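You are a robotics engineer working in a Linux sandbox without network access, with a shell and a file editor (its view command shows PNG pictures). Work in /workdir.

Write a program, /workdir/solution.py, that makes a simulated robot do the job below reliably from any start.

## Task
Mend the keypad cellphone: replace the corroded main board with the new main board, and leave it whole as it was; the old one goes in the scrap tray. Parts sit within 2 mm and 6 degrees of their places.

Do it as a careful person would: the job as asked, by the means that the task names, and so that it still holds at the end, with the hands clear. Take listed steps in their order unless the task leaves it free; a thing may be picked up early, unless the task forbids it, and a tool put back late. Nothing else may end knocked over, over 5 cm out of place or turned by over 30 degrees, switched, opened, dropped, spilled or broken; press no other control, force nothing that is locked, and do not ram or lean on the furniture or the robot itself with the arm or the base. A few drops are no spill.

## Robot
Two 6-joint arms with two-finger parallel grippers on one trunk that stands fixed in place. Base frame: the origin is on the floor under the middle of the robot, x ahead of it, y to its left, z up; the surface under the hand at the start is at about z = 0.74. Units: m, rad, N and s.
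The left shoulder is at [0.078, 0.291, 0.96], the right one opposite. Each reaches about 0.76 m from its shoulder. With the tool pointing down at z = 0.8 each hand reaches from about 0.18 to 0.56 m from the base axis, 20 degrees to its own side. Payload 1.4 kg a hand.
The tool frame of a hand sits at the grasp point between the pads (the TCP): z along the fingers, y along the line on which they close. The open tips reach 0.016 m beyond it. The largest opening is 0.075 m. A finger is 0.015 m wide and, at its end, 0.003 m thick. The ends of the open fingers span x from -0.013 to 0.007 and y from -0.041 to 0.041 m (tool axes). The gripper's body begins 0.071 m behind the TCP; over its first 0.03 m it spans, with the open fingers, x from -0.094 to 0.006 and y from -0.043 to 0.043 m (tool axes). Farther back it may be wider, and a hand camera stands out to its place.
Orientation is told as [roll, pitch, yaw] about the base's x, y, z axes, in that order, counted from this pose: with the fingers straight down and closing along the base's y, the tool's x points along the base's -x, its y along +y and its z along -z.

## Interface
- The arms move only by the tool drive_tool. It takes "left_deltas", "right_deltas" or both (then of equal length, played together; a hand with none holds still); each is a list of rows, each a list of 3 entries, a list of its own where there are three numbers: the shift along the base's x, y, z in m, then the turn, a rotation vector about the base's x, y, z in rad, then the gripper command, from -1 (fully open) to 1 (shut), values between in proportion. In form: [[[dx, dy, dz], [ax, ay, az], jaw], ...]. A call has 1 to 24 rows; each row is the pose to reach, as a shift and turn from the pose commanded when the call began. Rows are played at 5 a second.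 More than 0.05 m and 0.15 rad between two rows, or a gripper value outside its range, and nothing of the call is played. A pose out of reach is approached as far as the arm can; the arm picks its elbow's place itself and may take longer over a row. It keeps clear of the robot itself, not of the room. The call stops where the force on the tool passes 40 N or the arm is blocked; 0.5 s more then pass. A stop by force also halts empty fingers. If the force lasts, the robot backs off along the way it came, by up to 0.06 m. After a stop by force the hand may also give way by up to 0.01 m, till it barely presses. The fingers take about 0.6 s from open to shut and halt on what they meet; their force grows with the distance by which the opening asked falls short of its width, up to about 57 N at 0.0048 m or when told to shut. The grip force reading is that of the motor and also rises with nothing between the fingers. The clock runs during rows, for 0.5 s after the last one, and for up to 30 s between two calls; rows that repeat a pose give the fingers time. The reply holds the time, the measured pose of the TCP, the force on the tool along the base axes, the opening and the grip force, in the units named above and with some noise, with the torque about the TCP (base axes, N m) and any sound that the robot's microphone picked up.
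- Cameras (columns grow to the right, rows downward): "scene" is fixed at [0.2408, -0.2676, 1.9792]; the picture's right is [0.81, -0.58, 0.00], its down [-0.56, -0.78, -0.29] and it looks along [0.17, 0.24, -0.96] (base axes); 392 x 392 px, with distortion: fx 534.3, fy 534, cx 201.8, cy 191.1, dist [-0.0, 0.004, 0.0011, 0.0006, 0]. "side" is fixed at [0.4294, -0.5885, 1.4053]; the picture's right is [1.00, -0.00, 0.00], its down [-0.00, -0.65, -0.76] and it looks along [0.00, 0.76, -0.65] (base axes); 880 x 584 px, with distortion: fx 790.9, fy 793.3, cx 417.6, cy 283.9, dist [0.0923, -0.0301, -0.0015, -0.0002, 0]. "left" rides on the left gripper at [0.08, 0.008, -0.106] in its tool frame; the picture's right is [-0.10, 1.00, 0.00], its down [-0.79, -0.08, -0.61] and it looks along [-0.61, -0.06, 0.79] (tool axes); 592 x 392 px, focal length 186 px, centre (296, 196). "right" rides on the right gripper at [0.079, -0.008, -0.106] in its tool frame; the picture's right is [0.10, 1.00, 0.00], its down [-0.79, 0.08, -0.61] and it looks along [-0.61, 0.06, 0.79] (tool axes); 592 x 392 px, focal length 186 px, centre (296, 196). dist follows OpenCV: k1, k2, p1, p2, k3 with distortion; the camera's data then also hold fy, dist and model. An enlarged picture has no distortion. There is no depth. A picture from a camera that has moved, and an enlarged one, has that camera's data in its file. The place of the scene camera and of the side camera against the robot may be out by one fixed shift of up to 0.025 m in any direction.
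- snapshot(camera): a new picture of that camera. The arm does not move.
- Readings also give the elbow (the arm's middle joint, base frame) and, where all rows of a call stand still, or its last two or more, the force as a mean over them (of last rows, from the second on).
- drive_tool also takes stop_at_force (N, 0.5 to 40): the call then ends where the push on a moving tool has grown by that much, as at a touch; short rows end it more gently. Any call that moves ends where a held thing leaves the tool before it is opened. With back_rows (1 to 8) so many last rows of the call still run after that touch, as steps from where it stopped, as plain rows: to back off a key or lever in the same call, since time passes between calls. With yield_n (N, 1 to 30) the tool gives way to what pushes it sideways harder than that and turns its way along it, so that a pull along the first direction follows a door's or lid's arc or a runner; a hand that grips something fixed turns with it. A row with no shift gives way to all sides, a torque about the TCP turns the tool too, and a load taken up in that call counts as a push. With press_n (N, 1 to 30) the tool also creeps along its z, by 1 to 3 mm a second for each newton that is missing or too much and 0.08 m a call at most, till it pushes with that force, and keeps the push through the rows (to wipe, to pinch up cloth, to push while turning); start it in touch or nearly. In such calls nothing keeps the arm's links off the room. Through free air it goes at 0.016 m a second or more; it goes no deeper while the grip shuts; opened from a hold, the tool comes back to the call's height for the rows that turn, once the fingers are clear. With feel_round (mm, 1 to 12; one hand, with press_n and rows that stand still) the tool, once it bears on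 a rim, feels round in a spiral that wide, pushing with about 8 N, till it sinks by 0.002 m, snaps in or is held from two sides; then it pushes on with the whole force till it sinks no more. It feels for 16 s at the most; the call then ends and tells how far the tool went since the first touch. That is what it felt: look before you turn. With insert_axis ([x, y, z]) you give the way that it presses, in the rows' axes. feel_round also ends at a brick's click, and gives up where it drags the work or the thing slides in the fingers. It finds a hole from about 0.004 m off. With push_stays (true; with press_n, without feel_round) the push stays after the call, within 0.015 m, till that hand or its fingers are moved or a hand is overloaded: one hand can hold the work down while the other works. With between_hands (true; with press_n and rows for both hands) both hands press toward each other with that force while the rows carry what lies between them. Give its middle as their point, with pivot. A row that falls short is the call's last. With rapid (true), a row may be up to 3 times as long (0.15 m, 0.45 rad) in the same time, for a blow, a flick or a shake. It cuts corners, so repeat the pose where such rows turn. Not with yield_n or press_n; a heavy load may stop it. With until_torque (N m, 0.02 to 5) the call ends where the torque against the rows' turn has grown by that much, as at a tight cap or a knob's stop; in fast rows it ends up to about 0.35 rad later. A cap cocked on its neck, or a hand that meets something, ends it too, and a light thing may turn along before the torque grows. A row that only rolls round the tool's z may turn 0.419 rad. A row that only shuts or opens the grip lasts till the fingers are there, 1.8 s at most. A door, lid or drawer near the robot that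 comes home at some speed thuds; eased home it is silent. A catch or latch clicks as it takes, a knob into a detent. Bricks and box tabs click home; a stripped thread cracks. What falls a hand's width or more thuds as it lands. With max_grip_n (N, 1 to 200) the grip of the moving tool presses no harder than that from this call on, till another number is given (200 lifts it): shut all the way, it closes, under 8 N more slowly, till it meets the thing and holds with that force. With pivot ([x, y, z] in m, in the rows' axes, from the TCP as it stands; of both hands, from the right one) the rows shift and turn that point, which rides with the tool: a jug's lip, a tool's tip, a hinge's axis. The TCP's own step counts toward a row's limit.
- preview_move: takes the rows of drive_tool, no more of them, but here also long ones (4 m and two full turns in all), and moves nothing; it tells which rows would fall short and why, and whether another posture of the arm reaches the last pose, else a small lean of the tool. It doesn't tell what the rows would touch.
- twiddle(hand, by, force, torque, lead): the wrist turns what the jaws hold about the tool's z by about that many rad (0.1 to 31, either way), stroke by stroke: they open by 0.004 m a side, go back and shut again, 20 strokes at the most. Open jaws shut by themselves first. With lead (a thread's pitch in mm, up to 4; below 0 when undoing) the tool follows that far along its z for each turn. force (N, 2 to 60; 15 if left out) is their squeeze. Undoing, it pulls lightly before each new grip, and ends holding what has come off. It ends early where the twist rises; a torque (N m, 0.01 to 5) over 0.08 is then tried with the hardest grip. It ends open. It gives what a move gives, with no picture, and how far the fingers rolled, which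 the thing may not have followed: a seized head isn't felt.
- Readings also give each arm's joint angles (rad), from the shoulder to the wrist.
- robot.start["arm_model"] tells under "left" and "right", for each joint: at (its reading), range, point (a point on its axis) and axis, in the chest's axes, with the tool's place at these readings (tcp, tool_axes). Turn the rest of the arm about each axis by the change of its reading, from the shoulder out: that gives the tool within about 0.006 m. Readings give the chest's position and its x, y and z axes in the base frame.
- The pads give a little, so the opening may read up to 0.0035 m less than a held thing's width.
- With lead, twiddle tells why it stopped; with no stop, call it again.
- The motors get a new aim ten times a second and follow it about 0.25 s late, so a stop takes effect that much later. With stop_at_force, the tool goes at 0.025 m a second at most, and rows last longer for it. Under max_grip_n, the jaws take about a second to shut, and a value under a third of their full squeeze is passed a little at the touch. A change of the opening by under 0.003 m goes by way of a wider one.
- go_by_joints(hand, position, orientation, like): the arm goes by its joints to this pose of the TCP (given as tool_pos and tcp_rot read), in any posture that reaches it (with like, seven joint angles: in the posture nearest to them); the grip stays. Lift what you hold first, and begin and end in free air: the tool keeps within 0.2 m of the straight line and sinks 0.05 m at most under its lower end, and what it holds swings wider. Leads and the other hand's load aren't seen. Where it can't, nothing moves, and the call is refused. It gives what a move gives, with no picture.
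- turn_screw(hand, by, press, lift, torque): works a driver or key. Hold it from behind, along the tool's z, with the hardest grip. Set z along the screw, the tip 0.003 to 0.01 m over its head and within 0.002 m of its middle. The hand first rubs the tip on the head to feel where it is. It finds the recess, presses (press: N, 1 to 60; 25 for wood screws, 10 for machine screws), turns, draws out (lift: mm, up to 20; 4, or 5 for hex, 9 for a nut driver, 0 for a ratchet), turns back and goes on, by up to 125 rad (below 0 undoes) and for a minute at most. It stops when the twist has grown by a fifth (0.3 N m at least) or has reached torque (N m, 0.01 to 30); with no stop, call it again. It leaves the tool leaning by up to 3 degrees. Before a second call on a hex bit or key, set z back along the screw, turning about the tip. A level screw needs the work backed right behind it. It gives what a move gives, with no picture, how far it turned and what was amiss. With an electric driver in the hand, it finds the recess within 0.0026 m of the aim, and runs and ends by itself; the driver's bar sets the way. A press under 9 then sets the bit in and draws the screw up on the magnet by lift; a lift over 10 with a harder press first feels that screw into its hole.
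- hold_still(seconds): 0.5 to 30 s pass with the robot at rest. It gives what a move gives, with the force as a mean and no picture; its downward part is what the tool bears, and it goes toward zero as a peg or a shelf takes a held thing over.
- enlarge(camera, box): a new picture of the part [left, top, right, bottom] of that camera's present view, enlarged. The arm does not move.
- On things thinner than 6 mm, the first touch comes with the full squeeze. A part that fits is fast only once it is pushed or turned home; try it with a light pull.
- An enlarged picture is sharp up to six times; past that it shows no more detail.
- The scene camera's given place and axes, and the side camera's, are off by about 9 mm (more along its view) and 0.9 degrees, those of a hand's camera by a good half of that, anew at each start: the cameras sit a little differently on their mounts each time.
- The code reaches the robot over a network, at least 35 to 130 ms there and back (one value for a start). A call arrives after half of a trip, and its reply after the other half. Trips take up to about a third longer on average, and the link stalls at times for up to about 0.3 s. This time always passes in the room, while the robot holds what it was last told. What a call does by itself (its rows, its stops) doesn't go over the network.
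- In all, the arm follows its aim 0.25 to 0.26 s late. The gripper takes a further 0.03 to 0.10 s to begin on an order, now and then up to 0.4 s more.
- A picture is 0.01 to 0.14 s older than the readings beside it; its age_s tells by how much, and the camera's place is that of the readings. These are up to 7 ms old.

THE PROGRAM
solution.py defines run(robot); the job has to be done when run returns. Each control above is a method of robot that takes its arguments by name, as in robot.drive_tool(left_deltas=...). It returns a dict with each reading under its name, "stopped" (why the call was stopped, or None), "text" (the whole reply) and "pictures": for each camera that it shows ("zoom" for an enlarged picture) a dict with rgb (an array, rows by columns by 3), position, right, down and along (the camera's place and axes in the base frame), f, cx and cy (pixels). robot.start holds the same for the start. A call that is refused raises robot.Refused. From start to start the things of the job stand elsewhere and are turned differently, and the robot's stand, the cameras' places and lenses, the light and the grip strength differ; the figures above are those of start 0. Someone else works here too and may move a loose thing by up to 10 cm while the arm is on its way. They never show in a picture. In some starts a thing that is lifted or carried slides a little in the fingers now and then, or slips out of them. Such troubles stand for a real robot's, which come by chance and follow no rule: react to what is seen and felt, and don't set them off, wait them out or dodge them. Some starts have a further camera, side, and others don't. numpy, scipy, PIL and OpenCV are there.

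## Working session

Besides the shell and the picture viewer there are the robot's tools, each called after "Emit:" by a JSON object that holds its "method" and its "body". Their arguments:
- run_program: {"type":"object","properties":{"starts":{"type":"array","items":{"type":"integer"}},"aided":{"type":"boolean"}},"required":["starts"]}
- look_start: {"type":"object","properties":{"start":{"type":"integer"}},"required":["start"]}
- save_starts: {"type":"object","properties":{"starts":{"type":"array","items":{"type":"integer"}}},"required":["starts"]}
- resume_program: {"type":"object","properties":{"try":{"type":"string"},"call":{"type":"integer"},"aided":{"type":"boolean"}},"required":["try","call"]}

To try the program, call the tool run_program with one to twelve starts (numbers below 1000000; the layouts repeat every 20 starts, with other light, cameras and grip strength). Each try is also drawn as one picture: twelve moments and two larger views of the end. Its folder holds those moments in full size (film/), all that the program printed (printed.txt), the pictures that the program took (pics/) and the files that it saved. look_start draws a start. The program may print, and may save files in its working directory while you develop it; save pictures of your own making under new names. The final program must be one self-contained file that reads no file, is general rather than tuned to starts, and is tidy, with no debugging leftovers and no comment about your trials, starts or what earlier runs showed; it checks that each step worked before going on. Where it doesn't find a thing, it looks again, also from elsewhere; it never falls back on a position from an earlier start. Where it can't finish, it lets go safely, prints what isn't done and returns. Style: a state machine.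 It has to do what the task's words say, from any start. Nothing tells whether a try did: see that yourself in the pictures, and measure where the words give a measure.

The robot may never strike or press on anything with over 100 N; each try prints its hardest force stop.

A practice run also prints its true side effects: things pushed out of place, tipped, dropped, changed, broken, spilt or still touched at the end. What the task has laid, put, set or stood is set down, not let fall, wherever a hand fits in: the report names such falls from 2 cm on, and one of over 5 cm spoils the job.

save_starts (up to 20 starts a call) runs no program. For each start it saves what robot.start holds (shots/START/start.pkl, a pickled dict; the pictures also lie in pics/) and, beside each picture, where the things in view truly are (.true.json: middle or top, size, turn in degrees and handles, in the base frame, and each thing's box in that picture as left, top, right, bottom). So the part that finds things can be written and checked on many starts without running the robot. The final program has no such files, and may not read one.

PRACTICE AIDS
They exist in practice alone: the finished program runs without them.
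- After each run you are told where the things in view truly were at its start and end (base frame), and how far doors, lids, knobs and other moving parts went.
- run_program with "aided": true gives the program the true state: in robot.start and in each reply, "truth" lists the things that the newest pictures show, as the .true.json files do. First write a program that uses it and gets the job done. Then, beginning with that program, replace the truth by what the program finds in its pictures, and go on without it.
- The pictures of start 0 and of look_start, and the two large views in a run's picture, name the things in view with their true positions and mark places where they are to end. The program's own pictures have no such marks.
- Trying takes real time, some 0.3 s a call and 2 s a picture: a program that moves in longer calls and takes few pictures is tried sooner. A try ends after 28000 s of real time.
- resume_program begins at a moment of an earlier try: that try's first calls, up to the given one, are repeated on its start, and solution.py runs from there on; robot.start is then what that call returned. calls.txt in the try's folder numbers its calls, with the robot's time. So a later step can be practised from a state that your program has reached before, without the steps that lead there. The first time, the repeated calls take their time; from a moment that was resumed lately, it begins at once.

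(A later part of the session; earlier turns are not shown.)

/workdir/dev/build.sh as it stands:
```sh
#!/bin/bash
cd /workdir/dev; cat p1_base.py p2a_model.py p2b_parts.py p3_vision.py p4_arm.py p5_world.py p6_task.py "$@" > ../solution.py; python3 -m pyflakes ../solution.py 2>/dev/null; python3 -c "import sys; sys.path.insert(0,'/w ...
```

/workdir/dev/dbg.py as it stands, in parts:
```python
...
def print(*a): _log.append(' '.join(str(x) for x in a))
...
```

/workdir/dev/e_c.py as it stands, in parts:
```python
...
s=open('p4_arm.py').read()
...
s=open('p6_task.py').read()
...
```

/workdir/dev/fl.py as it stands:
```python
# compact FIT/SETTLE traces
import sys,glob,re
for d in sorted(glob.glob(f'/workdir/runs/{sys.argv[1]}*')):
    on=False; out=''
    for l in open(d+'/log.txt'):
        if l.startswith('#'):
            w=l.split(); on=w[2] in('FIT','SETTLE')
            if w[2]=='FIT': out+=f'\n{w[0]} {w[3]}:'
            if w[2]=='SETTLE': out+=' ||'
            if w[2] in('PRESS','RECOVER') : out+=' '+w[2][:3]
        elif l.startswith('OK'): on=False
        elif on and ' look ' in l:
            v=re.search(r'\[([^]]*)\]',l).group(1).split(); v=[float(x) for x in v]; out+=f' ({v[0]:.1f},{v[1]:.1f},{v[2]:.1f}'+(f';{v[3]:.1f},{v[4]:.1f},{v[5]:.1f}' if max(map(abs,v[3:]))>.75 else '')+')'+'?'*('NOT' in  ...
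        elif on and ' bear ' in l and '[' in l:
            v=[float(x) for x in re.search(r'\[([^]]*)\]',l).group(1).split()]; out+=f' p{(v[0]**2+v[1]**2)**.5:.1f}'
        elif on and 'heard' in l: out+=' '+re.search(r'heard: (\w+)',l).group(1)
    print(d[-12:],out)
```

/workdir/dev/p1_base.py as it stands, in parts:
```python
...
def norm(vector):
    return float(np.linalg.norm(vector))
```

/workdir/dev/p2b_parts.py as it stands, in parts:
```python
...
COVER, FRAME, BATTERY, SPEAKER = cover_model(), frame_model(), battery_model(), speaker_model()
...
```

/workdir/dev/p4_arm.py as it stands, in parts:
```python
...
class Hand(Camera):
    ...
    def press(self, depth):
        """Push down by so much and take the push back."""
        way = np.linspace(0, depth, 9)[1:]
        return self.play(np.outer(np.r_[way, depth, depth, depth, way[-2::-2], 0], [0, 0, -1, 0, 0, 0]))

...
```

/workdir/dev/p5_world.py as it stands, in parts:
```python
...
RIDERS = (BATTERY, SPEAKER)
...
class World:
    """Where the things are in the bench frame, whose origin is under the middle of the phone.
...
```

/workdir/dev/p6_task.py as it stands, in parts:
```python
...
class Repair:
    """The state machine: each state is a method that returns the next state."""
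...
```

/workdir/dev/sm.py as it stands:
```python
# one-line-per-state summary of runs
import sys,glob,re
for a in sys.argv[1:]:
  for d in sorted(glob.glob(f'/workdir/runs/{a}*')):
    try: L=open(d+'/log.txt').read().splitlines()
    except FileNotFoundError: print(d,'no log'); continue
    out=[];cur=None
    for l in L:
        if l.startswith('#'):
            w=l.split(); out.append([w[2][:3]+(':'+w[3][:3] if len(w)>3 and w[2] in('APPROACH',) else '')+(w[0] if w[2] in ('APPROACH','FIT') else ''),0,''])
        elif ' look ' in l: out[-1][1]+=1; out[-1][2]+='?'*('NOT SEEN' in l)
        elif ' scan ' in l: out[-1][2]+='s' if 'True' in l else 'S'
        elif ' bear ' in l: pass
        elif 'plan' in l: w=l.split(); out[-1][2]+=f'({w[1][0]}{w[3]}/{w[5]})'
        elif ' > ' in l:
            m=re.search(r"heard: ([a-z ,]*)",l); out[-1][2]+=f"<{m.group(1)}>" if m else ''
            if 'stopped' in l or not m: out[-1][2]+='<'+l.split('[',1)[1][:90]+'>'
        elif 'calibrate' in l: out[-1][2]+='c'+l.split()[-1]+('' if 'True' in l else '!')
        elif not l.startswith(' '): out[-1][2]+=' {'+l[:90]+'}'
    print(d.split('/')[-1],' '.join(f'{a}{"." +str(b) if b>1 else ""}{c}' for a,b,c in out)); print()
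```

Emit:
{"method": "run_program", "body": {"starts": [60,61,62,63,64,65,66,67,68,69,70,71]}}

```text
start 60: the program ran to its end; ended at 314 s after 310 calls; force stops 0; side effects: none; picture: runs/028_start60/film.png
truly, at the start (base frame, m): new main board middle [0.528, -0.016, 0.76], turned -45.0 degrees; front shell middle [0.432, 0.08, 0.771], turned -45.0 degrees; orange back cover middle [0.432, 0.08, 0.78], turned -45.0 degrees; scrap top [0.571, -0.101, 0.752], turned 133.0 degrees; phone holder middle [0.432, 0.08, 0.758], turned -45.0 degrees; repair board middle [0.418, 0.066, 0.748], turned -45.0 degrees; repair leaflet middle [0.599, 0.252, 0.873], turned -45.0 degrees; scrap tray middle [0.571, -0.101, 0.76], turned 133.0 degrees
truly, at the end (base frame, m): new main board middle [0.432, 0.08, 0.776], turned -45.0 degrees; keypad phone battery middle [0.416, 0.064, 0.779], turned -45.0 degrees; loudspeaker middle [0.464, 0.112, 0.78], turned -45.0 degrees; front shell middle [0.432, 0.08, 0.771], turned -45.0 degrees; inner frame middle [0.432, 0.08, 0.778], turned -45.0 degrees; orange back cover middle [0.432, 0.08, 0.78], turned -45.0 degrees; corroded main board middle [0.565, -0.106, 0.756], turned -47.0 degrees; scrap top [0.571, -0.101, 0.752], turned 133.0 degrees; phone holder middle [0.432, 0.08, 0.758], turned -45.0 degrees; repair board middle [0.418, 0.066, 0.748], turned -45.0 degrees; repair leaflet middle [0.599, 0.252, 0.873], turned -45.0 degrees
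The phone has its new main board and is closed; the corroded board is in the scrap tray.

start 61: the program ran to its end; ended at 329 s after 336 calls; force stops 0; side effects: none; picture: runs/028_start61/film.png
truly, at the start (base frame, m): new main board middle [0.528, -0.016, 0.76], turned -45.0 degrees; front shell middle [0.432, 0.08, 0.771], turned -45.0 degrees; orange back cover middle [0.432, 0.08, 0.78], turned -45.0 degrees; scrap top [0.612, -0.1, 0.752], turned -45.0 degrees; phone holder middle [0.432, 0.08, 0.758], turned -45.0 degrees; repair board middle [0.418, 0.066, 0.748], turned -45.0 degrees; repair leaflet middle [0.607, 0.247, 0.873], turned -49.0 degrees; scrap tray middle [0.612, -0.1, 0.76], turned -45.0 degrees
truly, at the end (base frame, m): new main board middle [0.432, 0.08, 0.776], turned -45.0 degrees; keypad phone battery middle [0.416, 0.064, 0.779], turned -45.0 degrees; loudspeaker middle [0.464, 0.112, 0.78], turned -45.0 degrees; front shell middle [0.432, 0.08, 0.771], turned -45.0 degrees; inner frame middle [0.432, 0.08, 0.778], turned -45.0 degrees; orange back cover middle [0.432, 0.08, 0.78], turned -45.0 degrees; corroded main board middle [0.61, -0.1, 0.756], turned -45.0 degrees; scrap top [0.612, -0.1, 0.752], turned -45.0 degrees; phone holder middle [0.432, 0.08, 0.758], turned -45.0 degrees; repair board middle [0.418, 0.066, 0.748], turned -45.0 degrees; repair leaflet middle [0.607, 0.247, 0.873], turned -49.0 degrees
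The phone has its new main board and is closed; the corroded board is in the scrap tray.

start 62: the program ran to its end; ended at 370 s after 323 calls; force stops 0; side effects: none; picture: runs/028_start62/film.png
truly, at the start (base frame, m): new main board middle [0.598, 0.055, 0.76], turned -45.0 degrees; front shell middle [0.503, 0.151, 0.771], turned -45.0 degrees; orange back cover middle [0.503, 0.151, 0.78], turned -45.0 degrees; scrap top [0.683, -0.03, 0.752], turned -45.0 degrees; phone holder middle [0.503, 0.151, 0.758], turned -45.0 degrees; repair board middle [0.489, 0.136, 0.748], turned -45.0 degrees; repair leaflet middle [0.674, 0.319, 0.873], turned -48.0 degrees
truly, at the end (base frame, m): new main board middle [0.503, 0.15, 0.776], turned -45.0 degrees; keypad phone battery middle [0.486, 0.134, 0.779], turned -45.0 degrees; loudspeaker middle [0.535, 0.182, 0.78], turned -45.0 degrees; front shell middle [0.503, 0.151, 0.771], turned -45.0 degrees; inner frame middle [0.503, 0.151, 0.778], turned -45.0 degrees; orange back cover middle [0.503, 0.151, 0.78], turned -45.0 degrees; corroded main board middle [0.677, -0.036, 0.756], turned -60.0 degrees; scrap top [0.683, -0.03, 0.752], turned -45.0 degrees; phone holder middle [0.503, 0.151, 0.758], turned -45.0 degrees; repair board middle [0.489, 0.136, 0.748], turned -45.0 degrees
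The phone has its new main board and is closed; the corroded board is in the scrap tray.

start 63: the program ran to its end; ended at 326 s after 322 calls; force stops 0; side effects: none; picture: runs/028_start63/film.png
truly, at the start (base frame, m): new main board middle [0.528, -0.015, 0.76], turned -45.0 degrees; front shell middle [0.432, 0.08, 0.771], turned -45.0 degrees; orange back cover middle [0.432, 0.08, 0.78], turned -45.0 degrees; scrap top [0.612, -0.1, 0.752], turned -45.0 degrees; phone holder middle [0.432, 0.08, 0.758], turned -45.0 degrees; repair board middle [0.418, 0.066, 0.748], turned -45.0 degrees; repair leaflet middle [0.598, 0.246, 0.873], turned -45.0 degrees; scrap tray middle [0.612, -0.1, 0.76], turned -45.0 degrees
truly, at the end (base frame, m): new main board middle [0.432, 0.081, 0.776], turned -45.0 degrees; keypad phone battery middle [0.416, 0.064, 0.779], turned -45.0 degrees; loudspeaker middle [0.464, 0.112, 0.78], turned -45.0 degrees; front shell middle [0.432, 0.08, 0.771], turned -45.0 degrees; inner frame middle [0.432, 0.08, 0.778], turned -45.0 degrees; orange back cover middle [0.432, 0.08, 0.78], turned -45.0 degrees; corroded main board middle [0.608, -0.103, 0.756], turned -45.0 degrees; scrap top [0.612, -0.1, 0.752], turned -45.0 degrees; phone holder middle [0.432, 0.08, 0.758], turned -45.0 degrees; repair board middle [0.418, 0.066, 0.748], turned -45.0 degrees; repair leaflet middle [0.598, 0.246, 0.873], turned -45.0 degrees
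The phone has its new main board and is closed; the corroded board is in the scrap tray.

start 64: the program ran to its end; ended at 334 s after 311 calls; force stops 0; side effects: none; picture: runs/028_start64/film.png
truly, at the start (base frame, m): new main board middle [0.457, 0.055, 0.76], turned -45.0 degrees; front shell middle [0.361, 0.151, 0.771], turned -45.0 degrees; orange back cover middle [0.361, 0.151, 0.78], turned -45.0 degrees; scrap top [0.542, -0.029, 0.752], turned -45.0 degrees; phone holder middle [0.361, 0.151, 0.758], turned -45.0 degrees; repair board middle [0.347, 0.137, 0.748], turned -45.0 degrees; repair leaflet middle [0.539, 0.315, 0.873], turned -48.0 degrees; scrap tray middle [0.542, -0.029, 0.76], turned -45.0 degrees
truly, at the end (base frame, m): new main board middle [0.361, 0.15, 0.776], turned -45.0 degrees; keypad phone battery middle [0.345, 0.134, 0.779], turned -46.0 degrees; loudspeaker middle [0.393, 0.182, 0.78], turned -45.0 degrees; front shell middle [0.361, 0.151, 0.771], turned -45.0 degrees; inner frame middle [0.361, 0.151, 0.778], turned -45.0 degrees; orange back cover middle [0.361, 0.151, 0.78], turned -45.0 degrees; corroded main board middle [0.537, -0.037, 0.756], turned -45.0 degrees; scrap top [0.542, -0.029, 0.752], turned -45.0 degrees; phone holder middle [0.361, 0.151, 0.758], turned -45.0 degrees; repair board middle [0.347, 0.137, 0.748], turned -45.0 degrees; repair leaflet middle [0.539, 0.315, 0.873], turned -48.0 degrees
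The phone has its new main board and is closed; the corroded board is in the scrap tray.

start 65: the program ran to its end; ended at 294 s after 305 calls; force stops 0; side effects: none; picture: runs/028_start65/film.png
truly, at the start (base frame, m): new main board middle [0.457, 0.055, 0.76], turned -45.0 degrees; front shell middle [0.361, 0.151, 0.771], turned -45.0 degrees; orange back cover middle [0.361, 0.151, 0.78], turned -45.0 degrees; scrap top [0.542, -0.029, 0.752], turned -45.0 degrees; phone holder middle [0.361, 0.151, 0.758], turned -45.0 degrees; repair board middle [0.347, 0.137, 0.748], turned -45.0 degrees; repair leaflet middle [0.512, 0.332, 0.873], turned -45.0 degrees; scrap tray middle [0.542, -0.029, 0.76], turned -45.0 degrees
truly, at the end (base frame, m): new main board middle [0.361, 0.151, 0.776], turned -45.0 degrees; keypad phone battery middle [0.345, 0.134, 0.779], turned -44.0 degrees; loudspeaker middle [0.393, 0.183, 0.78], turned -44.0 degrees; front shell middle [0.361, 0.151, 0.771], turned -45.0 degrees; inner frame middle [0.361, 0.151, 0.778], turned -44.0 degrees; orange back cover middle [0.361, 0.151, 0.78], turned -45.0 degrees; corroded main board middle [0.539, -0.034, 0.756], turned -45.0 degrees; scrap top [0.542, -0.029, 0.752], turned -45.0 degrees; repair leaflet middle [0.512, 0.332, 0.873], turned -45.0 degrees; phone holder middle [0.361, 0.151, 0.758], turned -45.0 degrees; repair board middle [0.347, 0.137, 0.748], turned -45.0 degrees
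The phone has its new main board and is closed; the corroded board is in the scrap tray.

start 66: the program ran to its end; ended at 334 s after 309 calls; force stops 0; side effects: none; picture: runs/028_start66/film.png
truly, at the start (base frame, m): new main board middle [0.598, -0.016, 0.76], turned -45.0 degrees; front shell middle [0.503, 0.08, 0.771], turned -45.0 degrees; orange back cover middle [0.503, 0.08, 0.78], turned -45.0 degrees; scrap top [0.683, -0.1, 0.752], turned -45.0 degrees; phone holder middle [0.503, 0.08, 0.758], turned -45.0 degrees; repair board middle [0.489, 0.066, 0.748], turned -45.0 degrees; repair leaflet middle [0.657, 0.255, 0.873], turned -47.0 degrees; scrap tray middle [0.683, -0.1, 0.76], turned -45.0 degrees
truly, at the end (base frame, m): new main board middle [0.503, 0.08, 0.776], turned -45.0 degrees; keypad phone battery middle [0.487, 0.064, 0.779], turned -45.0 degrees; loudspeaker middle [0.535, 0.112, 0.78], turned -45.0 degrees; front shell middle [0.503, 0.08, 0.771], turned -45.0 degrees; inner frame middle [0.503, 0.08, 0.778], turned -45.0 degrees; orange back cover middle [0.503, 0.08, 0.78], turned -45.0 degrees; corroded main board middle [0.679, -0.103, 0.756], turned -45.0 degrees; scrap top [0.683, -0.1, 0.752], turned -45.0 degrees; phone holder middle [0.503, 0.08, 0.758], turned -45.0 degrees; repair board middle [0.489, 0.066, 0.748], turned -45.0 degrees
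The phone has its new main board and is closed; the corroded board is in the scrap tray.

start 67: the program ran to its end; ended at 332 s after 322 calls; force stops 0; side effects: none; picture: runs/028_start67/film.png
truly, at the start (base frame, m): new main board middle [0.528, -0.015, 0.76], turned -45.0 degrees; front shell middle [0.432, 0.08, 0.771], turned -45.0 degrees; orange back cover middle [0.432, 0.08, 0.78], turned -45.0 degrees; scrap top [0.612, -0.1, 0.752], turned -45.0 degrees; phone holder middle [0.432, 0.08, 0.758], turned -45.0 degrees; repair board middle [0.418, 0.066, 0.748], turned -45.0 degrees; repair leaflet middle [0.608, 0.247, 0.873], turned -45.0 degrees; scrap tray middle [0.612, -0.1, 0.76], turned -45.0 degrees
truly, at the end (base frame, m): new main board middle [0.432, 0.081, 0.776], turned -45.0 degrees; keypad phone battery middle [0.416, 0.064, 0.779], turned -44.0 degrees; loudspeaker middle [0.463, 0.112, 0.78], turned -45.0 degrees; front shell middle [0.432, 0.08, 0.771], turned -45.0 degrees; inner frame middle [0.432, 0.08, 0.778], turned -45.0 degrees; orange back cover middle [0.432, 0.08, 0.78], turned -45.0 degrees; corroded main board middle [0.611, -0.102, 0.756], turned -45.0 degrees; scrap top [0.612, -0.1, 0.752], turned -45.0 degrees; phone holder middle [0.432, 0.08, 0.758], turned -45.0 degrees; repair board middle [0.418, 0.066, 0.748], turned -45.0 degrees; repair leaflet middle [0.608, 0.247, 0.873], turned -45.0 degrees
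The phone has its new main board and is closed; the corroded board is in the scrap tray.

start 68: the program ran to its end; ended at 368 s after 318 calls; force stops 0; side effects: none; picture: runs/028_start68/film.png
truly, at the start (base frame, m): new main board middle [0.528, -0.016, 0.76], turned -45.0 degrees; front shell middle [0.432, 0.08, 0.771], turned -45.0 degrees; orange back cover middle [0.432, 0.08, 0.78], turned -45.0 degrees; scrap top [0.612, -0.1, 0.752], turned -45.0 degrees; repair board middle [0.418, 0.066, 0.748], turned -45.0 degrees; phone holder middle [0.432, 0.08, 0.758], turned -45.0 degrees; scrap tray middle [0.612, -0.1, 0.76], turned -45.0 degrees; repair leaflet middle [0.593, 0.258, 0.873], turned -45.0 degrees
truly, at the end (base frame, m): new main board middle [0.432, 0.081, 0.776], turned -45.0 degrees; keypad phone battery middle [0.415, 0.064, 0.779], turned -45.0 degrees; loudspeaker middle [0.464, 0.112, 0.78], turned -45.0 degrees; front shell middle [0.432, 0.08, 0.771], turned -45.0 degrees; inner frame middle [0.432, 0.08, 0.778], turned -45.0 degrees; orange back cover middle [0.432, 0.08, 0.78], turned -45.0 degrees; corroded main board middle [0.608, -0.104, 0.756], turned -45.0 degrees; scrap top [0.612, -0.1, 0.752], turned -45.0 degrees; phone holder middle [0.432, 0.08, 0.758], turned -45.0 degrees; repair leaflet middle [0.593, 0.258, 0.873], turned -45.0 degrees; repair board middle [0.418, 0.066, 0.748], turned -45.0 degrees
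The phone has its new main board and is closed; the corroded board is in the scrap tray.

start 69: the program ran to its end; ended at 325 s after 311 calls; force stops 0; side effects: none; picture: runs/028_start69/film.png
truly, at the start (base frame, m): new main board middle [0.528, -0.015, 0.76], turned -45.0 degrees; front shell middle [0.432, 0.08, 0.771], turned -45.0 degrees; orange back cover middle [0.432, 0.08, 0.78], turned -45.0 degrees; scrap top [0.612, -0.1, 0.752], turned -45.0 degrees; repair board middle [0.418, 0.066, 0.748], turned -45.0 degrees; phone holder middle [0.432, 0.08, 0.758], turned -45.0 degrees; scrap tray middle [0.612, -0.1, 0.76], turned -45.0 degrees; repair leaflet middle [0.592, 0.245, 0.873], turned -44.0 degrees
truly, at the end (base frame, m): new main board middle [0.432, 0.081, 0.776], turned -45.0 degrees; keypad phone battery middle [0.416, 0.064, 0.779], turned -45.0 degrees; loudspeaker middle [0.463, 0.112, 0.78], turned -45.0 degrees; front shell middle [0.432, 0.08, 0.771], turned -45.0 degrees; inner frame middle [0.432, 0.08, 0.778], turned -45.0 degrees; orange back cover middle [0.432, 0.08, 0.78], turned -45.0 degrees; corroded main board middle [0.608, -0.101, 0.756], turned -45.0 degrees; scrap top [0.612, -0.1, 0.752], turned -45.0 degrees; phone holder middle [0.432, 0.08, 0.758], turned -45.0 degrees; repair leaflet middle [0.592, 0.245, 0.873], turned -44.0 degrees; repair board middle [0.418, 0.066, 0.748], turned -45.0 degrees
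The phone has its new main board and is closed; the corroded board is in the scrap tray.

start 70: the program ran to its end; ended at 303 s after 310 calls; force stops 0; side effects: none; picture: runs/028_start70/film.png
truly, at the start (base frame, m): new main board middle [0.528, -0.016, 0.76], turned -45.0 degrees; front shell middle [0.432, 0.08, 0.771], turned -45.0 degrees; orange back cover middle [0.432, 0.08, 0.78], turned -45.0 degrees; scrap top [0.612, -0.1, 0.752], turned -45.0 degrees; phone holder middle [0.432, 0.08, 0.758], turned -45.0 degrees; repair board middle [0.418, 0.066, 0.748], turned -45.0 degrees; repair leaflet middle [0.581, 0.276, 0.873], turned -49.0 degrees; scrap tray middle [0.612, -0.1, 0.76], turned -45.0 degrees
truly, at the end (base frame, m): new main board middle [0.432, 0.08, 0.776], turned -45.0 degrees; keypad phone battery middle [0.416, 0.064, 0.779], turned -45.0 degrees; loudspeaker middle [0.464, 0.112, 0.78], turned -45.0 degrees; front shell middle [0.432, 0.08, 0.771], turned -45.0 degrees; inner frame middle [0.432, 0.08, 0.778], turned -45.0 degrees; orange back cover middle [0.432, 0.08, 0.78], turned -45.0 degrees; corroded main board middle [0.61, -0.103, 0.756], turned -45.0 degrees; scrap top [0.612, -0.1, 0.752], turned -45.0 degrees; repair leaflet middle [0.581, 0.276, 0.873], turned -49.0 degrees; phone holder middle [0.432, 0.08, 0.758], turned -45.0 degrees; repair board middle [0.418, 0.066, 0.748], turned -45.0 degrees
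The phone has its new main board and is closed; the corroded board is in the scrap tray.

start 71: the program ran to its end; ended at 340 s after 326 calls; force stops 0; side effects: none; picture: runs/028_start71/film.png
truly, at the start (base frame, m): new main board middle [0.563, 0.091, 0.76], turned -45.0 degrees; front shell middle [0.467, 0.186, 0.771], turned -45.0 degrees; orange back cover middle [0.467, 0.186, 0.78], turned -45.0 degrees; scrap top [0.637, 0.028, 0.752], turned -53.0 degrees; phone holder middle [0.467, 0.186, 0.758], turned -45.0 degrees; repair board middle [0.453, 0.172, 0.748], turned -45.0 degrees; repair leaflet middle [0.628, 0.364, 0.873], turned -48.0 degrees; scrap tray middle [0.637, 0.028, 0.76], turned -53.0 degrees
truly, at the end (base frame, m): new main board middle [0.468, 0.186, 0.776], turned -45.0 degrees; keypad phone battery middle [0.451, 0.17, 0.779], turned -45.0 degrees; loudspeaker middle [0.499, 0.218, 0.78], turned -45.0 degrees; front shell middle [0.468, 0.186, 0.771], turned -45.0 degrees; inner frame middle [0.468, 0.186, 0.778], turned -45.0 degrees; orange back cover middle [0.468, 0.186, 0.78], turned -45.0 degrees; corroded main board middle [0.633, 0.026, 0.756], turned -53.0 degrees; scrap top [0.637, 0.028, 0.752], turned -53.0 degrees; phone holder middle [0.468, 0.186, 0.758], turned -45.0 degrees; repair board middle [0.453, 0.172, 0.748], turned -45.0 degrees; repair leaflet middle [0.628, 0.364, 0.873], turned -48.0 degrees
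The phone has its new main board and is closed; the corroded board is in the scrap tray.
```

```bash
cd /workdir/dev; mkdir -p v6; cp p*.py dbg.py v6/; python3 sm.py 028 | sed 's/{The phone.*//' | grep .; grep -h "  bench" ../runs/028*/log.txt | awk '{print $NF}' | sort | tr '\n' ' '
```

```text
028_start60 BEGss APP:cov#10(l90/0)c0.94/107 REA.3 GRI CAR.2<pop> SET REL APP:fra#49(l90/0) REA.3 GRI CAR.2<pop> SET REL APP:old#85(r90/27)c0.92/105 REA.4 GRI CAR.2s SET REL INSss APP:new#138(r90/27) REA.3 GRI CAR.3 FIT#168.6 SET.2 PRE REL APP:new#190(l90/0) APP:fra#194(l90/0) REA.3 GRI CAR.3 FIT#230.3 SET.4 PRE<snap> REL APP:fra#249(l90/0) APP:cov#252(l90/0) REA.3 GRI CAR.3 FIT#284.4 SET.3 PRE<snap> REL APP:cov#303(l90/0) FINss 
028_start61 BEGss APP:cov#10(l90/0)c0.75/86!c0.95/108 REA.3 GRI CAR.2<pop> SET REL APP:fra#55(l90/0) REA.3 GRI CAR.2<pop> SET REL APP:old#89(r90/39)c0.88/100 REA.3 GRI CAR.2s SET REL INSss APP:new#145(r90/27) APP:new#149(r90/27) REA.4 GRI CAR.4 FIT#187.8 SET.4 PRE REL APP:new#217(l90/0) APP:fra#220(l90/0) REA.3 GRI CAR.3 FIT#252.3 SET.6 PRE<snap> REL APP:fra#275(l90/0) APP:cov#280(l90/0) REA.3 GRI CAR.3 FIT#312.4 SET.2 PRE<snap> REL APP:cov#330(l90/0) FINss 
028_start62 BEGss APP:cov#10(l90/0)c0.95/106 REA.3 GRI CAR.2<pop> SET REL APP:fra#48(l90/3) REA.4 GRI CAR.2<pop> SET REL APP:old#86(r90/51)c0.90/100 REA.3 GRI CAR.3s SET REL INSss APP:new#142(l0/36) REA.3 GRI CAR.4 FIT#179.9 SET PRE REL APP:new#205(l90/3) APP:fra#210(l90/3) REA.3 GRI CAR.3 FIT#244.3 SET.2 PRE<snap> REL APP:fra#259(l90/3) APP:cov#262(l90/0) REA.3 GRI CAR.3 FIT#296.5 SET.2 PRE<snap> REL APP:cov#316(l90/0) FINss 
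028_start63 BEGss APP:cov#10(l90/0)c0.89/101 REA.3 GRI CAR.2<pop> SET REL APP:fra#47(l90/0) REA.3 GRI CAR.2<pop> SET REL APP:old#83(r90/36)c0.95/107 REA.3 GRI CAR.2s SET REL INSss APP:new#134(r90/30) REA.4 GRI CAR.3 FIT#172.6 SET PRE REL APP:new#192(l90/0) APP:fra#196(l90/0) REA.3 GRI CAR.3 FIT#229.3 SET.5 PRE<snap> REL APP:fra#250(l90/0) APP:cov#253(l90/0) REA.3 GRI CAR.3 FIT#287.4 SET.7 PRE<snap> REL APP:cov#315(l90/0) FINss 
028_start64 BEGss APP:cov#10(l90/0)c0.94/107 REA.3 GRI CAR.2<pop> SET REL APP:fra#48(l90/0) REA.4 GRI CAR.2<pop> SET REL APP:old#92(r90/27)c0.91/104 REA.4 GRI CAR.2s SET REL INSss APP:new#148(l90/0) REA.3 GRI CAR.3 FIT#177.6 SET PRE REL APP:new#197(l90/0) APP:fra#199(l90/0) REA.3 GRI CAR.3 FIT#229.5 SET.2 PRE<snap> REL APP:fra#249(l90/0) APP:cov#252(l90/0) REA.3 GRI CAR.3 FIT#283.4 SET.4 PRE<snap> REL APP:cov#305(l90/0) FINss 
028_start65 BEGss APP:cov#10(l90/15)c0.95/108 REA.3 GRI CAR.2<pop> SET REL APP:fra#47(l90/0) REA.3 GRI CAR.2<pop> SET REL APP:old#81(r90/27)c0.90/102 REA.3 GRI CAR.2s SET REL INSss APP:new#131(l90/0) REA.3 GRI CAR.3 FIT#165.6 SET PRE REL APP:new#185(l90/0) APP:fra#187(l90/0) REA.3 GRI CAR.3 FIT#217.4 SET.6<snap> PRE REL APP:fra#242(l90/0) APP:cov#245(l90/0) REA.3 GRI CAR.3 FIT#276.5 SET.3 PRE<snap> REL APP:cov#298(l90/0) FINss 
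028_start66 BEGss APP:cov#10(l90/9)c0.88/100 REA.3 GRI CAR.2<pop> SET REL APP:fra#55(l90/15) REA.3 GRI CAR.2<pop> SET REL APP:old#95(r90/51)c0.86/94 REA.3 GRI CAR.2s SET REL INSss APP:new#145(r90/42) REA.3 GRI CAR.3 FIT#173.8 SET PRE REL APP:new#197(l0/15) APP:fra#201(l90/15) REA.3 GRI CAR.3 FIT#233.4 SET PRE<snap> REL APP:fra#249(l90/18) APP:cov#252(l90/6) REA.3 GRI CAR.3 FIT#284.3 SET.3 PRE<snap> REL APP:cov#302(l90/6) FINss 
028_start67 BEGss APP:cov#10(l90/0)c0.96/106 REA.3 GRI CAR.2<pop> SET REL APP:fra#48(l90/0) REA.3 GRI CAR.2<pop> SET REL APP:old#82(r90/36)c0.95/108 REA.3 GRI CAR.2s SET REL INSss APP:new#136(r90/27) REA.4 GRI CAR.3 FIT#173.6 SET.3 PRE REL APP:new#197(l90/0) APP:fra#201(l90/0) REA.3 GRI CAR.3 FIT#235.4 SET.4 PRE<snap> REL APP:fra#256(l90/0) APP:cov#259(l90/0) REA.3 GRI CAR.3 FIT#291.3 SET.5 PRE<snap> REL APP:cov#313(l90/0) FINss 
028_start68 BEGss APP:cov#10(l90/0)c0.93/100 REA.3 GRI CAR.2<pop> SET REL APP:fra#50(l90/0) REA.3 GRI CAR.2<pop> SET REL APP:old#87(r90/33)c0.93/102 REA.4 GRI CAR.2s SET REL INSss APP:new#141(r90/27) REA.3 GRI CAR.3 FIT#172.7 SET PRE REL APP:new#194(l90/0) APP:fra#199(l90/0) REA.3 GRI CAR.3 FIT#231.4 SET.5<snap> PRE REL APP:fra#255(l90/0) APP:cov#258(l90/0) REA.3 GRI CAR.3 FIT#291.5 SET.2<snap> PRE REL APP:cov#311(l90/0) FINss 
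028_start69 BEGss APP:cov#10(l90/0)c0.91/103 REA.3 GRI CAR.2<pop> SET REL APP:fra#50(l90/0) REA.3 GRI CAR.2<pop> SET REL APP:old#86(r90/39)c0.93/104 REA.3 GRI CAR.2s SET REL INSss APP:new#140(r90/27) REA.3 GRI CAR.3 FIT#168.6 SET PRE REL APP:new#188(l90/0) APP:fra#192(l90/0) REA.3 GRI CAR.3 FIT#225.4 SET.4 PRE<snap> REL APP:fra#246(l90/0) APP:cov#251(l90/0) REA.3 GRI CAR.3 FIT#283.5 SET.3 PRE<snap> REL APP:cov#304(l90/0) FINss 
028_start70 BEGss APP:cov#10(l90/0)c0.88/101 REA.3 GRI CAR.2<pop> SET REL APP:fra#48(l90/0) REA.3 GRI CAR.2<pop> SET REL APP:old#82(r90/36)c0.91/104 REA.3 GRI CAR.2s SET REL INSss APP:new#133(r90/27) REA.3 GRI CAR.3 FIT#166.7 SET PRE REL APP:new#188(l90/0) APP:fra#192(l90/0) REA.3 GRI CAR.3 FIT#225.5 SET.4<snap> PRE REL APP:fra#249(l90/0) APP:cov#252(l90/0) REA.3 GRI CAR.3 FIT#283.4 SET.3 PRE<snap> REL APP:cov#303(l90/0) FINss 
028_start71 BEGss APP:cov#10(l90/0)c0.90/102 REA.4 GRI CAR.2<pop> SET REL APP:fra#54(l90/0) REA.3 GRI CAR.2<pop> SET REL APP:old#88(r90/51)c0.89/101 REA.5 GRI CAR.2s SET REL INSss APP:new#152(l90/42) REA.3 GRI CAR.3 FIT#179.5 SET.4 PRE REL APP:new#203(l90/0) APP:fra#207(l90/0) REA.3 GRI CAR.3 FIT#240.3 SET.5 PRE<snap> REL APP:fra#261(l90/0) APP:cov#264(l90/0) REA.3 GRI CAR.3 FIT#297.5 SET.3 PRE<snap> REL APP:cov#319(l90/0) FINss 
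0.69/144 0.71/161 0.71/187 0.72/171 0.72/202 0.73/144 0.73/183 0.73/185 0.75/157 0.75/191 0.75/219 0.76/155 0.76/160 0.76/177 0.76/197 0.76/206 0.78/160 0.80/196 0.81/211 0.83/212 0.84/183 0.84/191 0.85/214 0.88/229 
```

View /workdir/runs/028_start62/film.png

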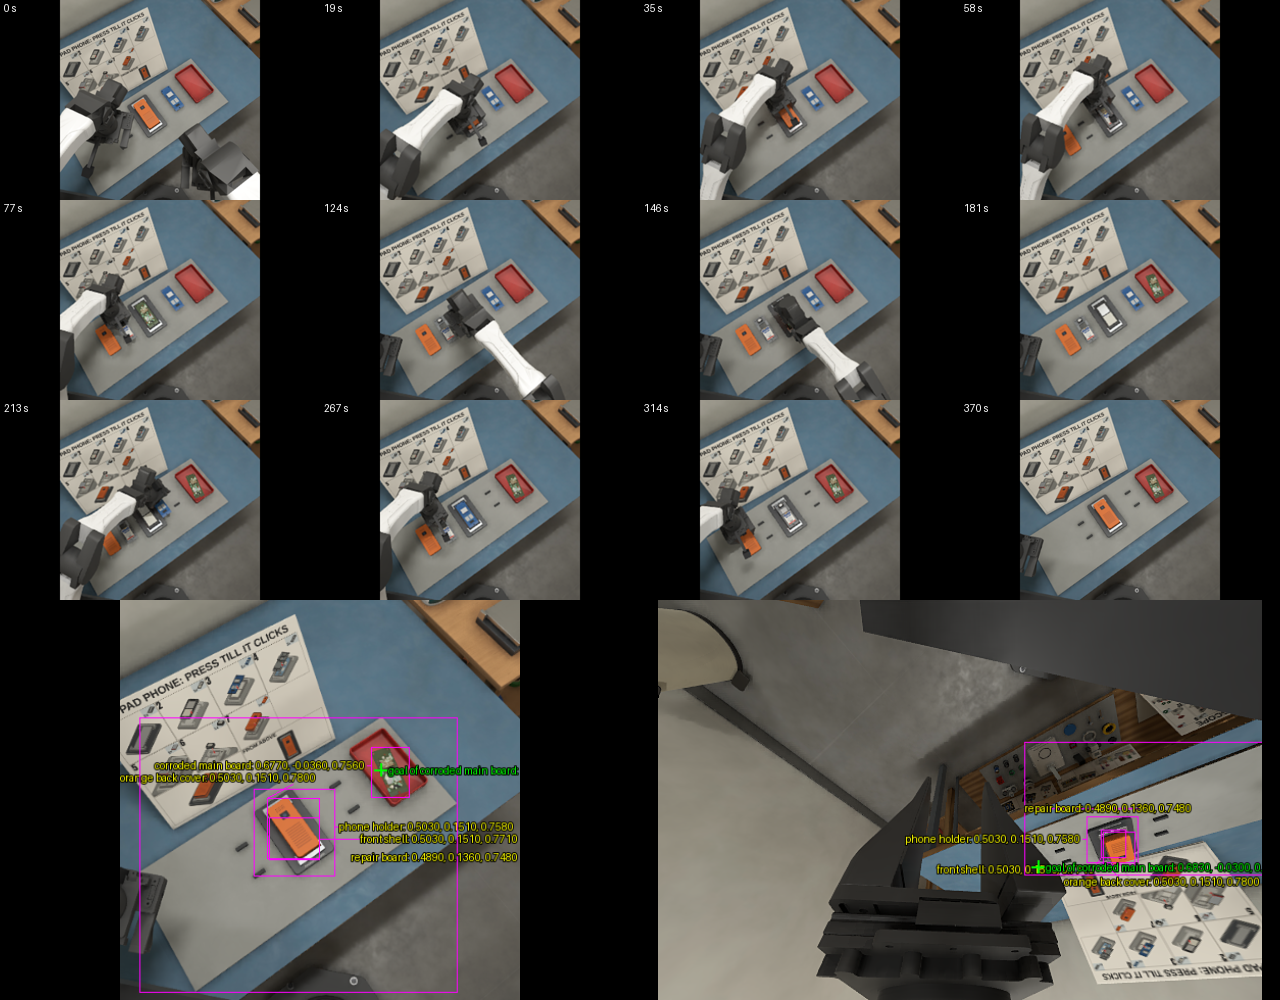

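```bash
cd /workdir/dev; cat > x6.py <<'E'

# experiment: take battery and speaker out first, then let the program put them back
_todo=[BATTERY,SPEAKER]
_decide=Repair.decide
def _dec(s):
    w=s.world
    if _todo and norm(w[COVER][:2,3])>100:
        p=_todo.pop(); w.lying[p]=w[p]; s.part,s.purpose=p,'clear'; _keep.add(p)
        return s.approach
    _keep.clear()
    return _decide(s)
_dec.__name__='decide'; Repair.decide=_dec
_keep=set()
_si=World.__setitem__
def _set(w,t,p):
    _si(w,t,p)
    if t in _keep and t not in w.lying: w.lying[t]=p
World.__setitem__=_set
def _press(s):
    if s.part in RIDERS:
        for d in (8,16,28):
            s.hand.press(d); print('  pressed',d,s.hand.sounds)
    return _pr(s)
_pr=Repair.press; _press.__name__='press'; Repair.press=_press
E
./build.sh dbg.py x6.py
```

```text
(no output)
```

Emit:
{"method": "run_program", "body": {"starts": [60,64,66], "aided": true}}

```text
start 60: the program ran to its end; ended at 682 s after 729 calls; force stops 0; side effects: none; picture: runs/029_start60/film.png
truly, at the start (base frame, m): new main board middle [0.528, -0.016, 0.76], turned -45.0 degrees; front shell middle [0.432, 0.08, 0.771], turned -45.0 degrees; orange back cover middle [0.432, 0.08, 0.78], turned -45.0 degrees; scrap top [0.571, -0.101, 0.752], turned 133.0 degrees; phone holder middle [0.432, 0.08, 0.758], turned -45.0 degrees; repair board middle [0.418, 0.066, 0.748], turned -45.0 degrees; repair leaflet middle [0.599, 0.252, 0.873], turned -45.0 degrees; scrap tray middle [0.571, -0.101, 0.76], turned 133.0 degrees
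truly, at the end (base frame, m): new main board middle [0.434, 0.08, 0.776], turned -45.0 degrees; keypad phone battery middle [0.417, 0.063, 0.779], turned -45.0 degrees; loudspeaker middle [0.465, 0.112, 0.78], turned -45.0 degrees; front shell middle [0.434, 0.08, 0.771], turned -45.0 degrees; inner frame middle [0.434, 0.08, 0.778], turned -45.0 degrees; orange back cover middle [0.434, 0.08, 0.78], turned -45.0 degrees; corroded main board middle [0.566, -0.105, 0.756], turned -48.0 degrees; scrap top [0.571, -0.101, 0.752], turned 133.0 degrees; phone holder middle [0.434, 0.08, 0.758], turned -45.0 degrees; repair board middle [0.418, 0.066, 0.748], turned -45.0 degrees; repair leaflet middle [0.599, 0.252, 0.873], turned -45.0 degrees
The phone has its new main board and is closed; the corroded board is in the scrap tray.

start 64: the program ran to its end; ended at 526 s after 521 calls; force stops 0; side effects: none; picture: runs/029_start64/film.png
truly, at the start (base frame, m): new main board middle [0.457, 0.055, 0.76], turned -45.0 degrees; front shell middle [0.361, 0.151, 0.771], turned -45.0 degrees; orange back cover middle [0.361, 0.151, 0.78], turned -45.0 degrees; scrap top [0.542, -0.029, 0.752], turned -45.0 degrees; phone holder middle [0.361, 0.151, 0.758], turned -45.0 degrees; repair board middle [0.347, 0.137, 0.748], turned -45.0 degrees; repair leaflet middle [0.539, 0.315, 0.873], turned -48.0 degrees; scrap tray middle [0.542, -0.029, 0.76], turned -45.0 degrees
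truly, at the end (base frame, m): new main board middle [0.361, 0.15, 0.776], turned -45.0 degrees; keypad phone battery middle [0.345, 0.134, 0.779], turned -45.0 degrees; loudspeaker middle [0.393, 0.182, 0.78], turned -46.0 degrees; front shell middle [0.361, 0.15, 0.771], turned -45.0 degrees; inner frame middle [0.361, 0.15, 0.778], turned -45.0 degrees; orange back cover middle [0.361, 0.15, 0.78], turned -45.0 degrees; corroded main board middle [0.535, -0.034, 0.756], turned -45.0 degrees; scrap top [0.542, -0.03, 0.752], turned -45.0 degrees; phone holder middle [0.361, 0.15, 0.758], turned -45.0 degrees; repair board middle [0.347, 0.136, 0.748], turned -45.0 degrees; repair leaflet middle [0.539, 0.315, 0.873], turned -48.0 degrees
The phone has its new main board and is closed; the corroded board is in the scrap tray.

start 66: the program ran to its end; ended at 609 s after 622 calls; force stops 0; side effects: none; picture: runs/029_start66/film.png
truly, at the start (base frame, m): new main board middle [0.598, -0.016, 0.76], turned -45.0 degrees; front shell middle [0.503, 0.08, 0.771], turned -45.0 degrees; orange back cover middle [0.503, 0.08, 0.78], turned -45.0 degrees; scrap top [0.683, -0.1, 0.752], turned -45.0 degrees; phone holder middle [0.503, 0.08, 0.758], turned -45.0 degrees; repair board middle [0.489, 0.066, 0.748], turned -45.0 degrees; repair leaflet middle [0.657, 0.255, 0.873], turned -47.0 degrees; scrap tray middle [0.683, -0.1, 0.76], turned -45.0 degrees
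truly, at the end (base frame, m): new main board middle [0.503, 0.08, 0.776], turned -45.0 degrees; keypad phone battery middle [0.487, 0.063, 0.779], turned -45.0 degrees; loudspeaker middle [0.535, 0.112, 0.78], turned -45.0 degrees; front shell middle [0.503, 0.08, 0.771], turned -45.0 degrees; inner frame middle [0.503, 0.08, 0.778], turned -45.0 degrees; orange back cover middle [0.503, 0.08, 0.78], turned -45.0 degrees; corroded main board middle [0.679, -0.103, 0.756], turned -45.0 degrees; scrap top [0.683, -0.1, 0.752], turned -45.0 degrees; phone holder middle [0.503, 0.08, 0.758], turned -45.0 degrees; repair board middle [0.489, 0.066, 0.748], turned -45.0 degrees
carry: the inner frame isn't seen in the fingers
carry: the inner frame isn't seen in the fingers
The phone has its new main board and is closed; the corroded board is in the scrap tray.
```

```bash
cd /workdir/dev; python3 sm.py 029 | sed 's/{The phone.*//' | grep .; grep -h pressed ../runs/029*/log.txt | tr '\n' ';'; python3 fl.py '029*60' | cut -c1-900
```

```text
029_start60 BEGss APP:cov#10(l90/0)c0.94/107 REA.3 GRI CAR.2<pop> SET REL APP:spk#51(l90/0) REA.4 GRI CAR.2 SET REL APP:bat#100(l90/0) REA.3 GRI CAR.2 SET REL APP:fra#142(l90/0) REA.3 GRI CAR.2<pop> SET REL APP:old#183(r90/27)c0.92/105 REA.4 GRI CAR.2s SET REL INSss APP:new#234(r90/27) REA.3 GRI CAR.3 FIT#263.7 SET.2 PRE REL APP:new#287(l90/0) APP:fra#291(l90/0) REA.3 GRI CAR.3 FIT#323.3 SET.20 CAR.3 FIT#376.4 SET.20<snap> CAR.3<pop> FIT#434.6 SET.20<snap> CAR.3<pop>? FIT#494.6 SET.2 PRE<snap> REL APP:fra#515(l90/0) APP:bat#519(l90/0)?s APP:bat#525(l90/0) DRA SEE?s APP:bat#548(l90/0) REA.3 GRI CAR.3 FIT#578.5 SET PRE REL APP:bat#602(l90/0) APP:spk#604(l90/0) REA.4 GRI CAR.2 FIT#636.4 SET.4 PRE REL APP:spk#668(l90/0) APP:cov#672(l90/0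) REA.3 GRI CAR.3 FIT#704.4 SET.2 PRE<snap> REL APP:cov#722(l90/0) FINss 
029_start64 BEGss APP:cov#10(l90/0)c0.93/106 REA.4 GRI CAR.2<pop> SET REL APP:spk#51(l90/0) REA.3 GRI CAR.2 SET REL APP:bat#90(l90/0) REA.3 GRI CAR.2 SET REL APP:fra#131(l90/0) REA.3 GRI CAR.2<pop> SET REL APP:old#164(r90/27)c0.92/105 REA.3 GRI CAR.2s SET REL INSss APP:new#217(l90/0) REA.3 GRI CAR.3 FIT#245.7 SET PRE REL APP:new#267(l90/0) APP:fra#269(l90/0) REA.3 GRI CAR.3 FIT#300.5 SET.4<snap> PRE REL APP:fra#323(l90/0) APP:bat#326(l90/0) REA.3 GRI CAR.2 FIT#354.7 SET.3 PRE REL APP:bat#393(l90/0) APP:spk#396(l90/0) REA.3 GRI CAR.2 FIT#425.6 SET PRE REL APP:spk#452(l90/0) APP:cov#455(l90/0) REA.3 GRI CAR.3 FIT#487.6 SET.5 PRE<snap> REL APP:cov#514(l90/0) FINss 
029_start66 BEGss APP:cov#10(l90/9)c0.90/103 REA.3 GRI CAR.2<pop> SET REL APP:spk#51(l0/18) REA.4 GRI CAR.2 SET REL APP:bat#99(l90/3) REA.3 GRI CAR.2 SET REL APP:fra#139(l90/18) REA.3 GRI CAR.3<pop>?? SET REL APP:old#177(r90/51)c0.95/102 REA.4 GRI CAR.2s SET REL INSss APP:new#229(r90/42) REA.3 GRI CAR.3 FIT#259.6 SET.2 PRE REL APP:new#281(l0/15) APP:fra#286(l90/15) REA.3 GRI CAR.2?? {carry: the inner frame isn't seen in the fingers} REC SEE APP:fra#331(l90/15) REA.3 GRI CAR.2?? {carry: the inner frame isn't seen in the fingers} REC SEE APP:fra#377(l90/15) REA.3 GRI CAR.3 FIT#408.6 SET.6<snap> PRE REL APP:fra#438(l90/15) APP:bat#442(l90/0) REA.3 GRI CAR.3 FIT#473.4 SET.3 PRE REL APP:bat#503(l90/0) APP:spk#505(l0/18) REA.3 GRI CAR.2 FIT#535.5 SET PRE REL APP:spk#559(l0/18) APP:cov#563(l90/6) REA.3 GRI CAR.3 FIT#596.4 SET.3 PRE<snap> REL APP:cov#616(l90/6) FINss 
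  pressed 8 ;  pressed 16 ;  pressed 28 ;  pressed 8 ;  pressed 16 ;  pressed 28 ;  pressed 8 ;  pressed 16 ;  pressed 28 ;  pressed 8 ;  pressed 16 ;  pressed 28 ;  pressed 8 ;  pressed 16 ;  pressed 28 ;  pressed 8 ;  pressed 16 ;  pressed 28 ;/029_start60 
#263 new: (0.8,1.7,14.3) (-0.5,-1.0,8.4) (-0.8,-1.3,7.7) (-0.9,1.7,9.3) (-0.9,2.3,8.9) (-0.9,1.3,8.1) (-1.5,-0.5,4.7) || p0.3 (-1.4,-0.5,4.7) p0.9 (0.6,-0.3,1.5) PRE
#323 frame: (0.4,-0.1,10.8;-2.4,0.6,0.3) (-0.9,-0.9,9.2;-0.8,0.4,0.2) (-0.8,-0.3,7.7) || p0.2 (-0.6,0.6,5.6) p0.1 (-0.4,0.6,5.4) p0.8 (-0.1,-0.9,5.3;2.0,-0.2,-0.2) p0.6 (-0.3,-0.9,4.9;2.4,-0.0,0.0) p1.2 (-0.1,-0.8,4.8;2.3,-0.2,-0.2) p1.8 (-0.3,0.0,4.3;2.1,0.3,0.2) p1.7 (0.0,-0.1,4.2;2.2,0.4,0.3) p1.6 (-0.2,-0.1,4.3;2.2,0.3,0.2) p2.2 (-0.0,0.1,4.2;2.0,0.4,0.3) p2.9 (0.0,0.1,4.2;2.0,0.2,0.2) p3.4 (-0.6,-0.0,4.3;2.0,0.1,-0.2) p3.4 (-0.2,0.6,4.3;1.6,-0.3,-0.1) p3.4 (-0.3,-1.1,5.3;2.0,-0.2,-0.3) p3.2 (-0.4,0.2,4.3;1.7,-0.4,0.0) p0.1 (-0.3,0.3,4.3;1.6,-0.3,0.1) p0.7 (-0.2,0.2,4.2;1.6,-0.2,0.1) p1.3 (0.1,0.2,4.5;1.5,-0.1,0.0) p1.9 (-0.3,-0.7,5.1;1.7,0.0,-0.1) p1.8 (-0.1,-0.4,4.7;1.7,0.4,0.2) p1.8 (-0.1,0.1,4.6;1.4,0.1,0.3)
#376 frame: (-1.2,-0.4,12.4;-1.3,-1.3,0.1) (-0.8,0.5,10.7;-0.7,-2.6,0.3) (-0.0,0.7,8.8) (0.7,-0.4,7.4) || p0.1 (0.8,-0.3,7.1) p0.8 (0.7,-0.3,7.1) p1.4 (-1.5,0.2,4.3;1.7,0.4,0.1) p0.3 (-0.9,0.5,2.9;2.7,0.6,0.4) snap p0.2 (-0.8,-0.4,2.7;3.6,0.7,0.7) p0.3 (-0.6,-0.4,2.7;3.7,0.5,0.4) p0.9 (-0.5,-0.4,2.7;3.7,0.3,0.3) p1.5 (-0.6,-0.4,2.7;3.8,0.3,0.4) p2.1 (-0.4,-0.4,2.7;3.8,0.2,0.1) p2.7 (-0.3,-0.4,2.7;3.9,0.2,0.1) p3.3 (-0.4,-0.4,2.8;4.0,0.3,0.1) p3.9 (-0.9,-0.5,3.3;3.6,0.7,0.7) p4.1 (-0.4,-0.4,3.1;3.9,0.2,0.0) p4.2 (-0.3,-0.5,3.1;4.1,0.1,-0.1) p4.5 (-0.4,-0.4,3.1;4.0,0.4,0.1) p4.5 (-0.7,-0.4,3.4;3.8,0.7,0.6) p4.5 (-0.4,-0.4,3.2;4.1,0.4,0.2) p4.5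 (-0.5,-0.5,3.3;4.1,0.6,0.3) p4.5 (-0.6,-0.5,3.4;4.0,0.7,0.5) p4.5 (-0.7,-0.5,3.5;4.0,0.8,0.5)
#434 frame: (1.1,1.1,17.5) (0.1,0.3,14.8) (0.1,0.3,12.3) (-0.8,-0.0,9.4) (0.2,-0.5,9.0) (-0.6,-1.2,7.3;1.2,0.6,0.1) || p0.2 (-0.7,-0.6,3.7;3.8,0.5,0.3) p0.3 (-0.4,-0.6,3.7;3.9,0.4,-0.1) snap p0.9 (-0.1,-0.5,3.3;4.2,0.3,-0.3) p1.0 (-0.2,-0.5,3.3;4.2,0.3,-0.2) p1.5 (-0.2,-0.5,3.3;4.3,0.3,-0.2) p2.1 (-0.2,-0.6,3.4;4.2,0.2,-0.3) p2.7 (-0.3,-0.5,3.3;4.4,0.3,-0.0) p3.4 (-0.3,-0.5,3.3;4.3,0.2,-0.1) p4.0 (-0.3,-0.5,3.4;4.3,0.2,-0.1) p4.5 (-0.4,-0.5,3.4;4.4,0.4,0.1) p4.5 (-0.7,-0.5,3.6;4.3,0.5,0.5) p4.5 (-0.2,-0.5,3.6;4.2,0.2,-0.2) p4.5 (-0.6,-0.5,3.6;4.2,0.5,0.3) p4.5 (-0.4,-0.5,3.5;4.4,0.3,0.0) p4.5 (-0.4,-0.5,3.5;4.4,0.3,-0.0) p4.5 (-0.4,-0.5,3.5;4.4,0.3,-0.0) p4.5 (-0.3,-0.5,3.6;4.4,0.3,-0.1) p4.5 (-0.6,-0.5,3.6;4.4,0.4,0.3) p4.5 (-0.6,-0.5,3.6;4.5,0.5,0.4) p4.5 (-0.6,-0.5,3.7;4.5,0.5,0.4)
#494 frame: (-1.0,-12.2,14.0;-1.4,-0.4,0.2) (0.2,0.3,14.9;-3.0,-1.2,-0.0) (-2.0,5.2,11.4;-1.1,-0.3,0.2) (-0.5,-0.1,11.0) (-0.2,-0.1,10.9) (0.1,0.3,8.3;0.9,1.1,-0.0) || p0.0 (-0.8,-0.2,3.5) p0.2 (-0.6,-0.3,1.7) PRE
#578 bat: (-0.2,0.8,14.1) (0.6,0.3,10.7) (-0.0,-1.2,7.2) (-0.2,-0.9,5.7) (-0.1,-0.1,2.1) || PRE
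#636 spk: (-0.2,0.3,8.6;0.0,0.8,0.4) (-0.5,-0.6,5.3) (-0.3,0.7,4.7) (0.8,0.5,4.3) || p0.2 (-2.1,1.3,0.6) p0.5 (-2.1,1.4,0.5) p1.1 (-2.0,1.3,0.6) p1.7 (0.2,0.3,0.0;-0.6,-0.8,-0.5) PRE
#704 cover: (-1.2,-0.2,16.0) (-0.2,0.1,13.6) (0.3,-0.4,12.3) (0.8,-0.3,11.6) || p0.2 (-0.9,-0.8,6.0) p0.3 (-0.4,-0.3,1.6) PRE
```

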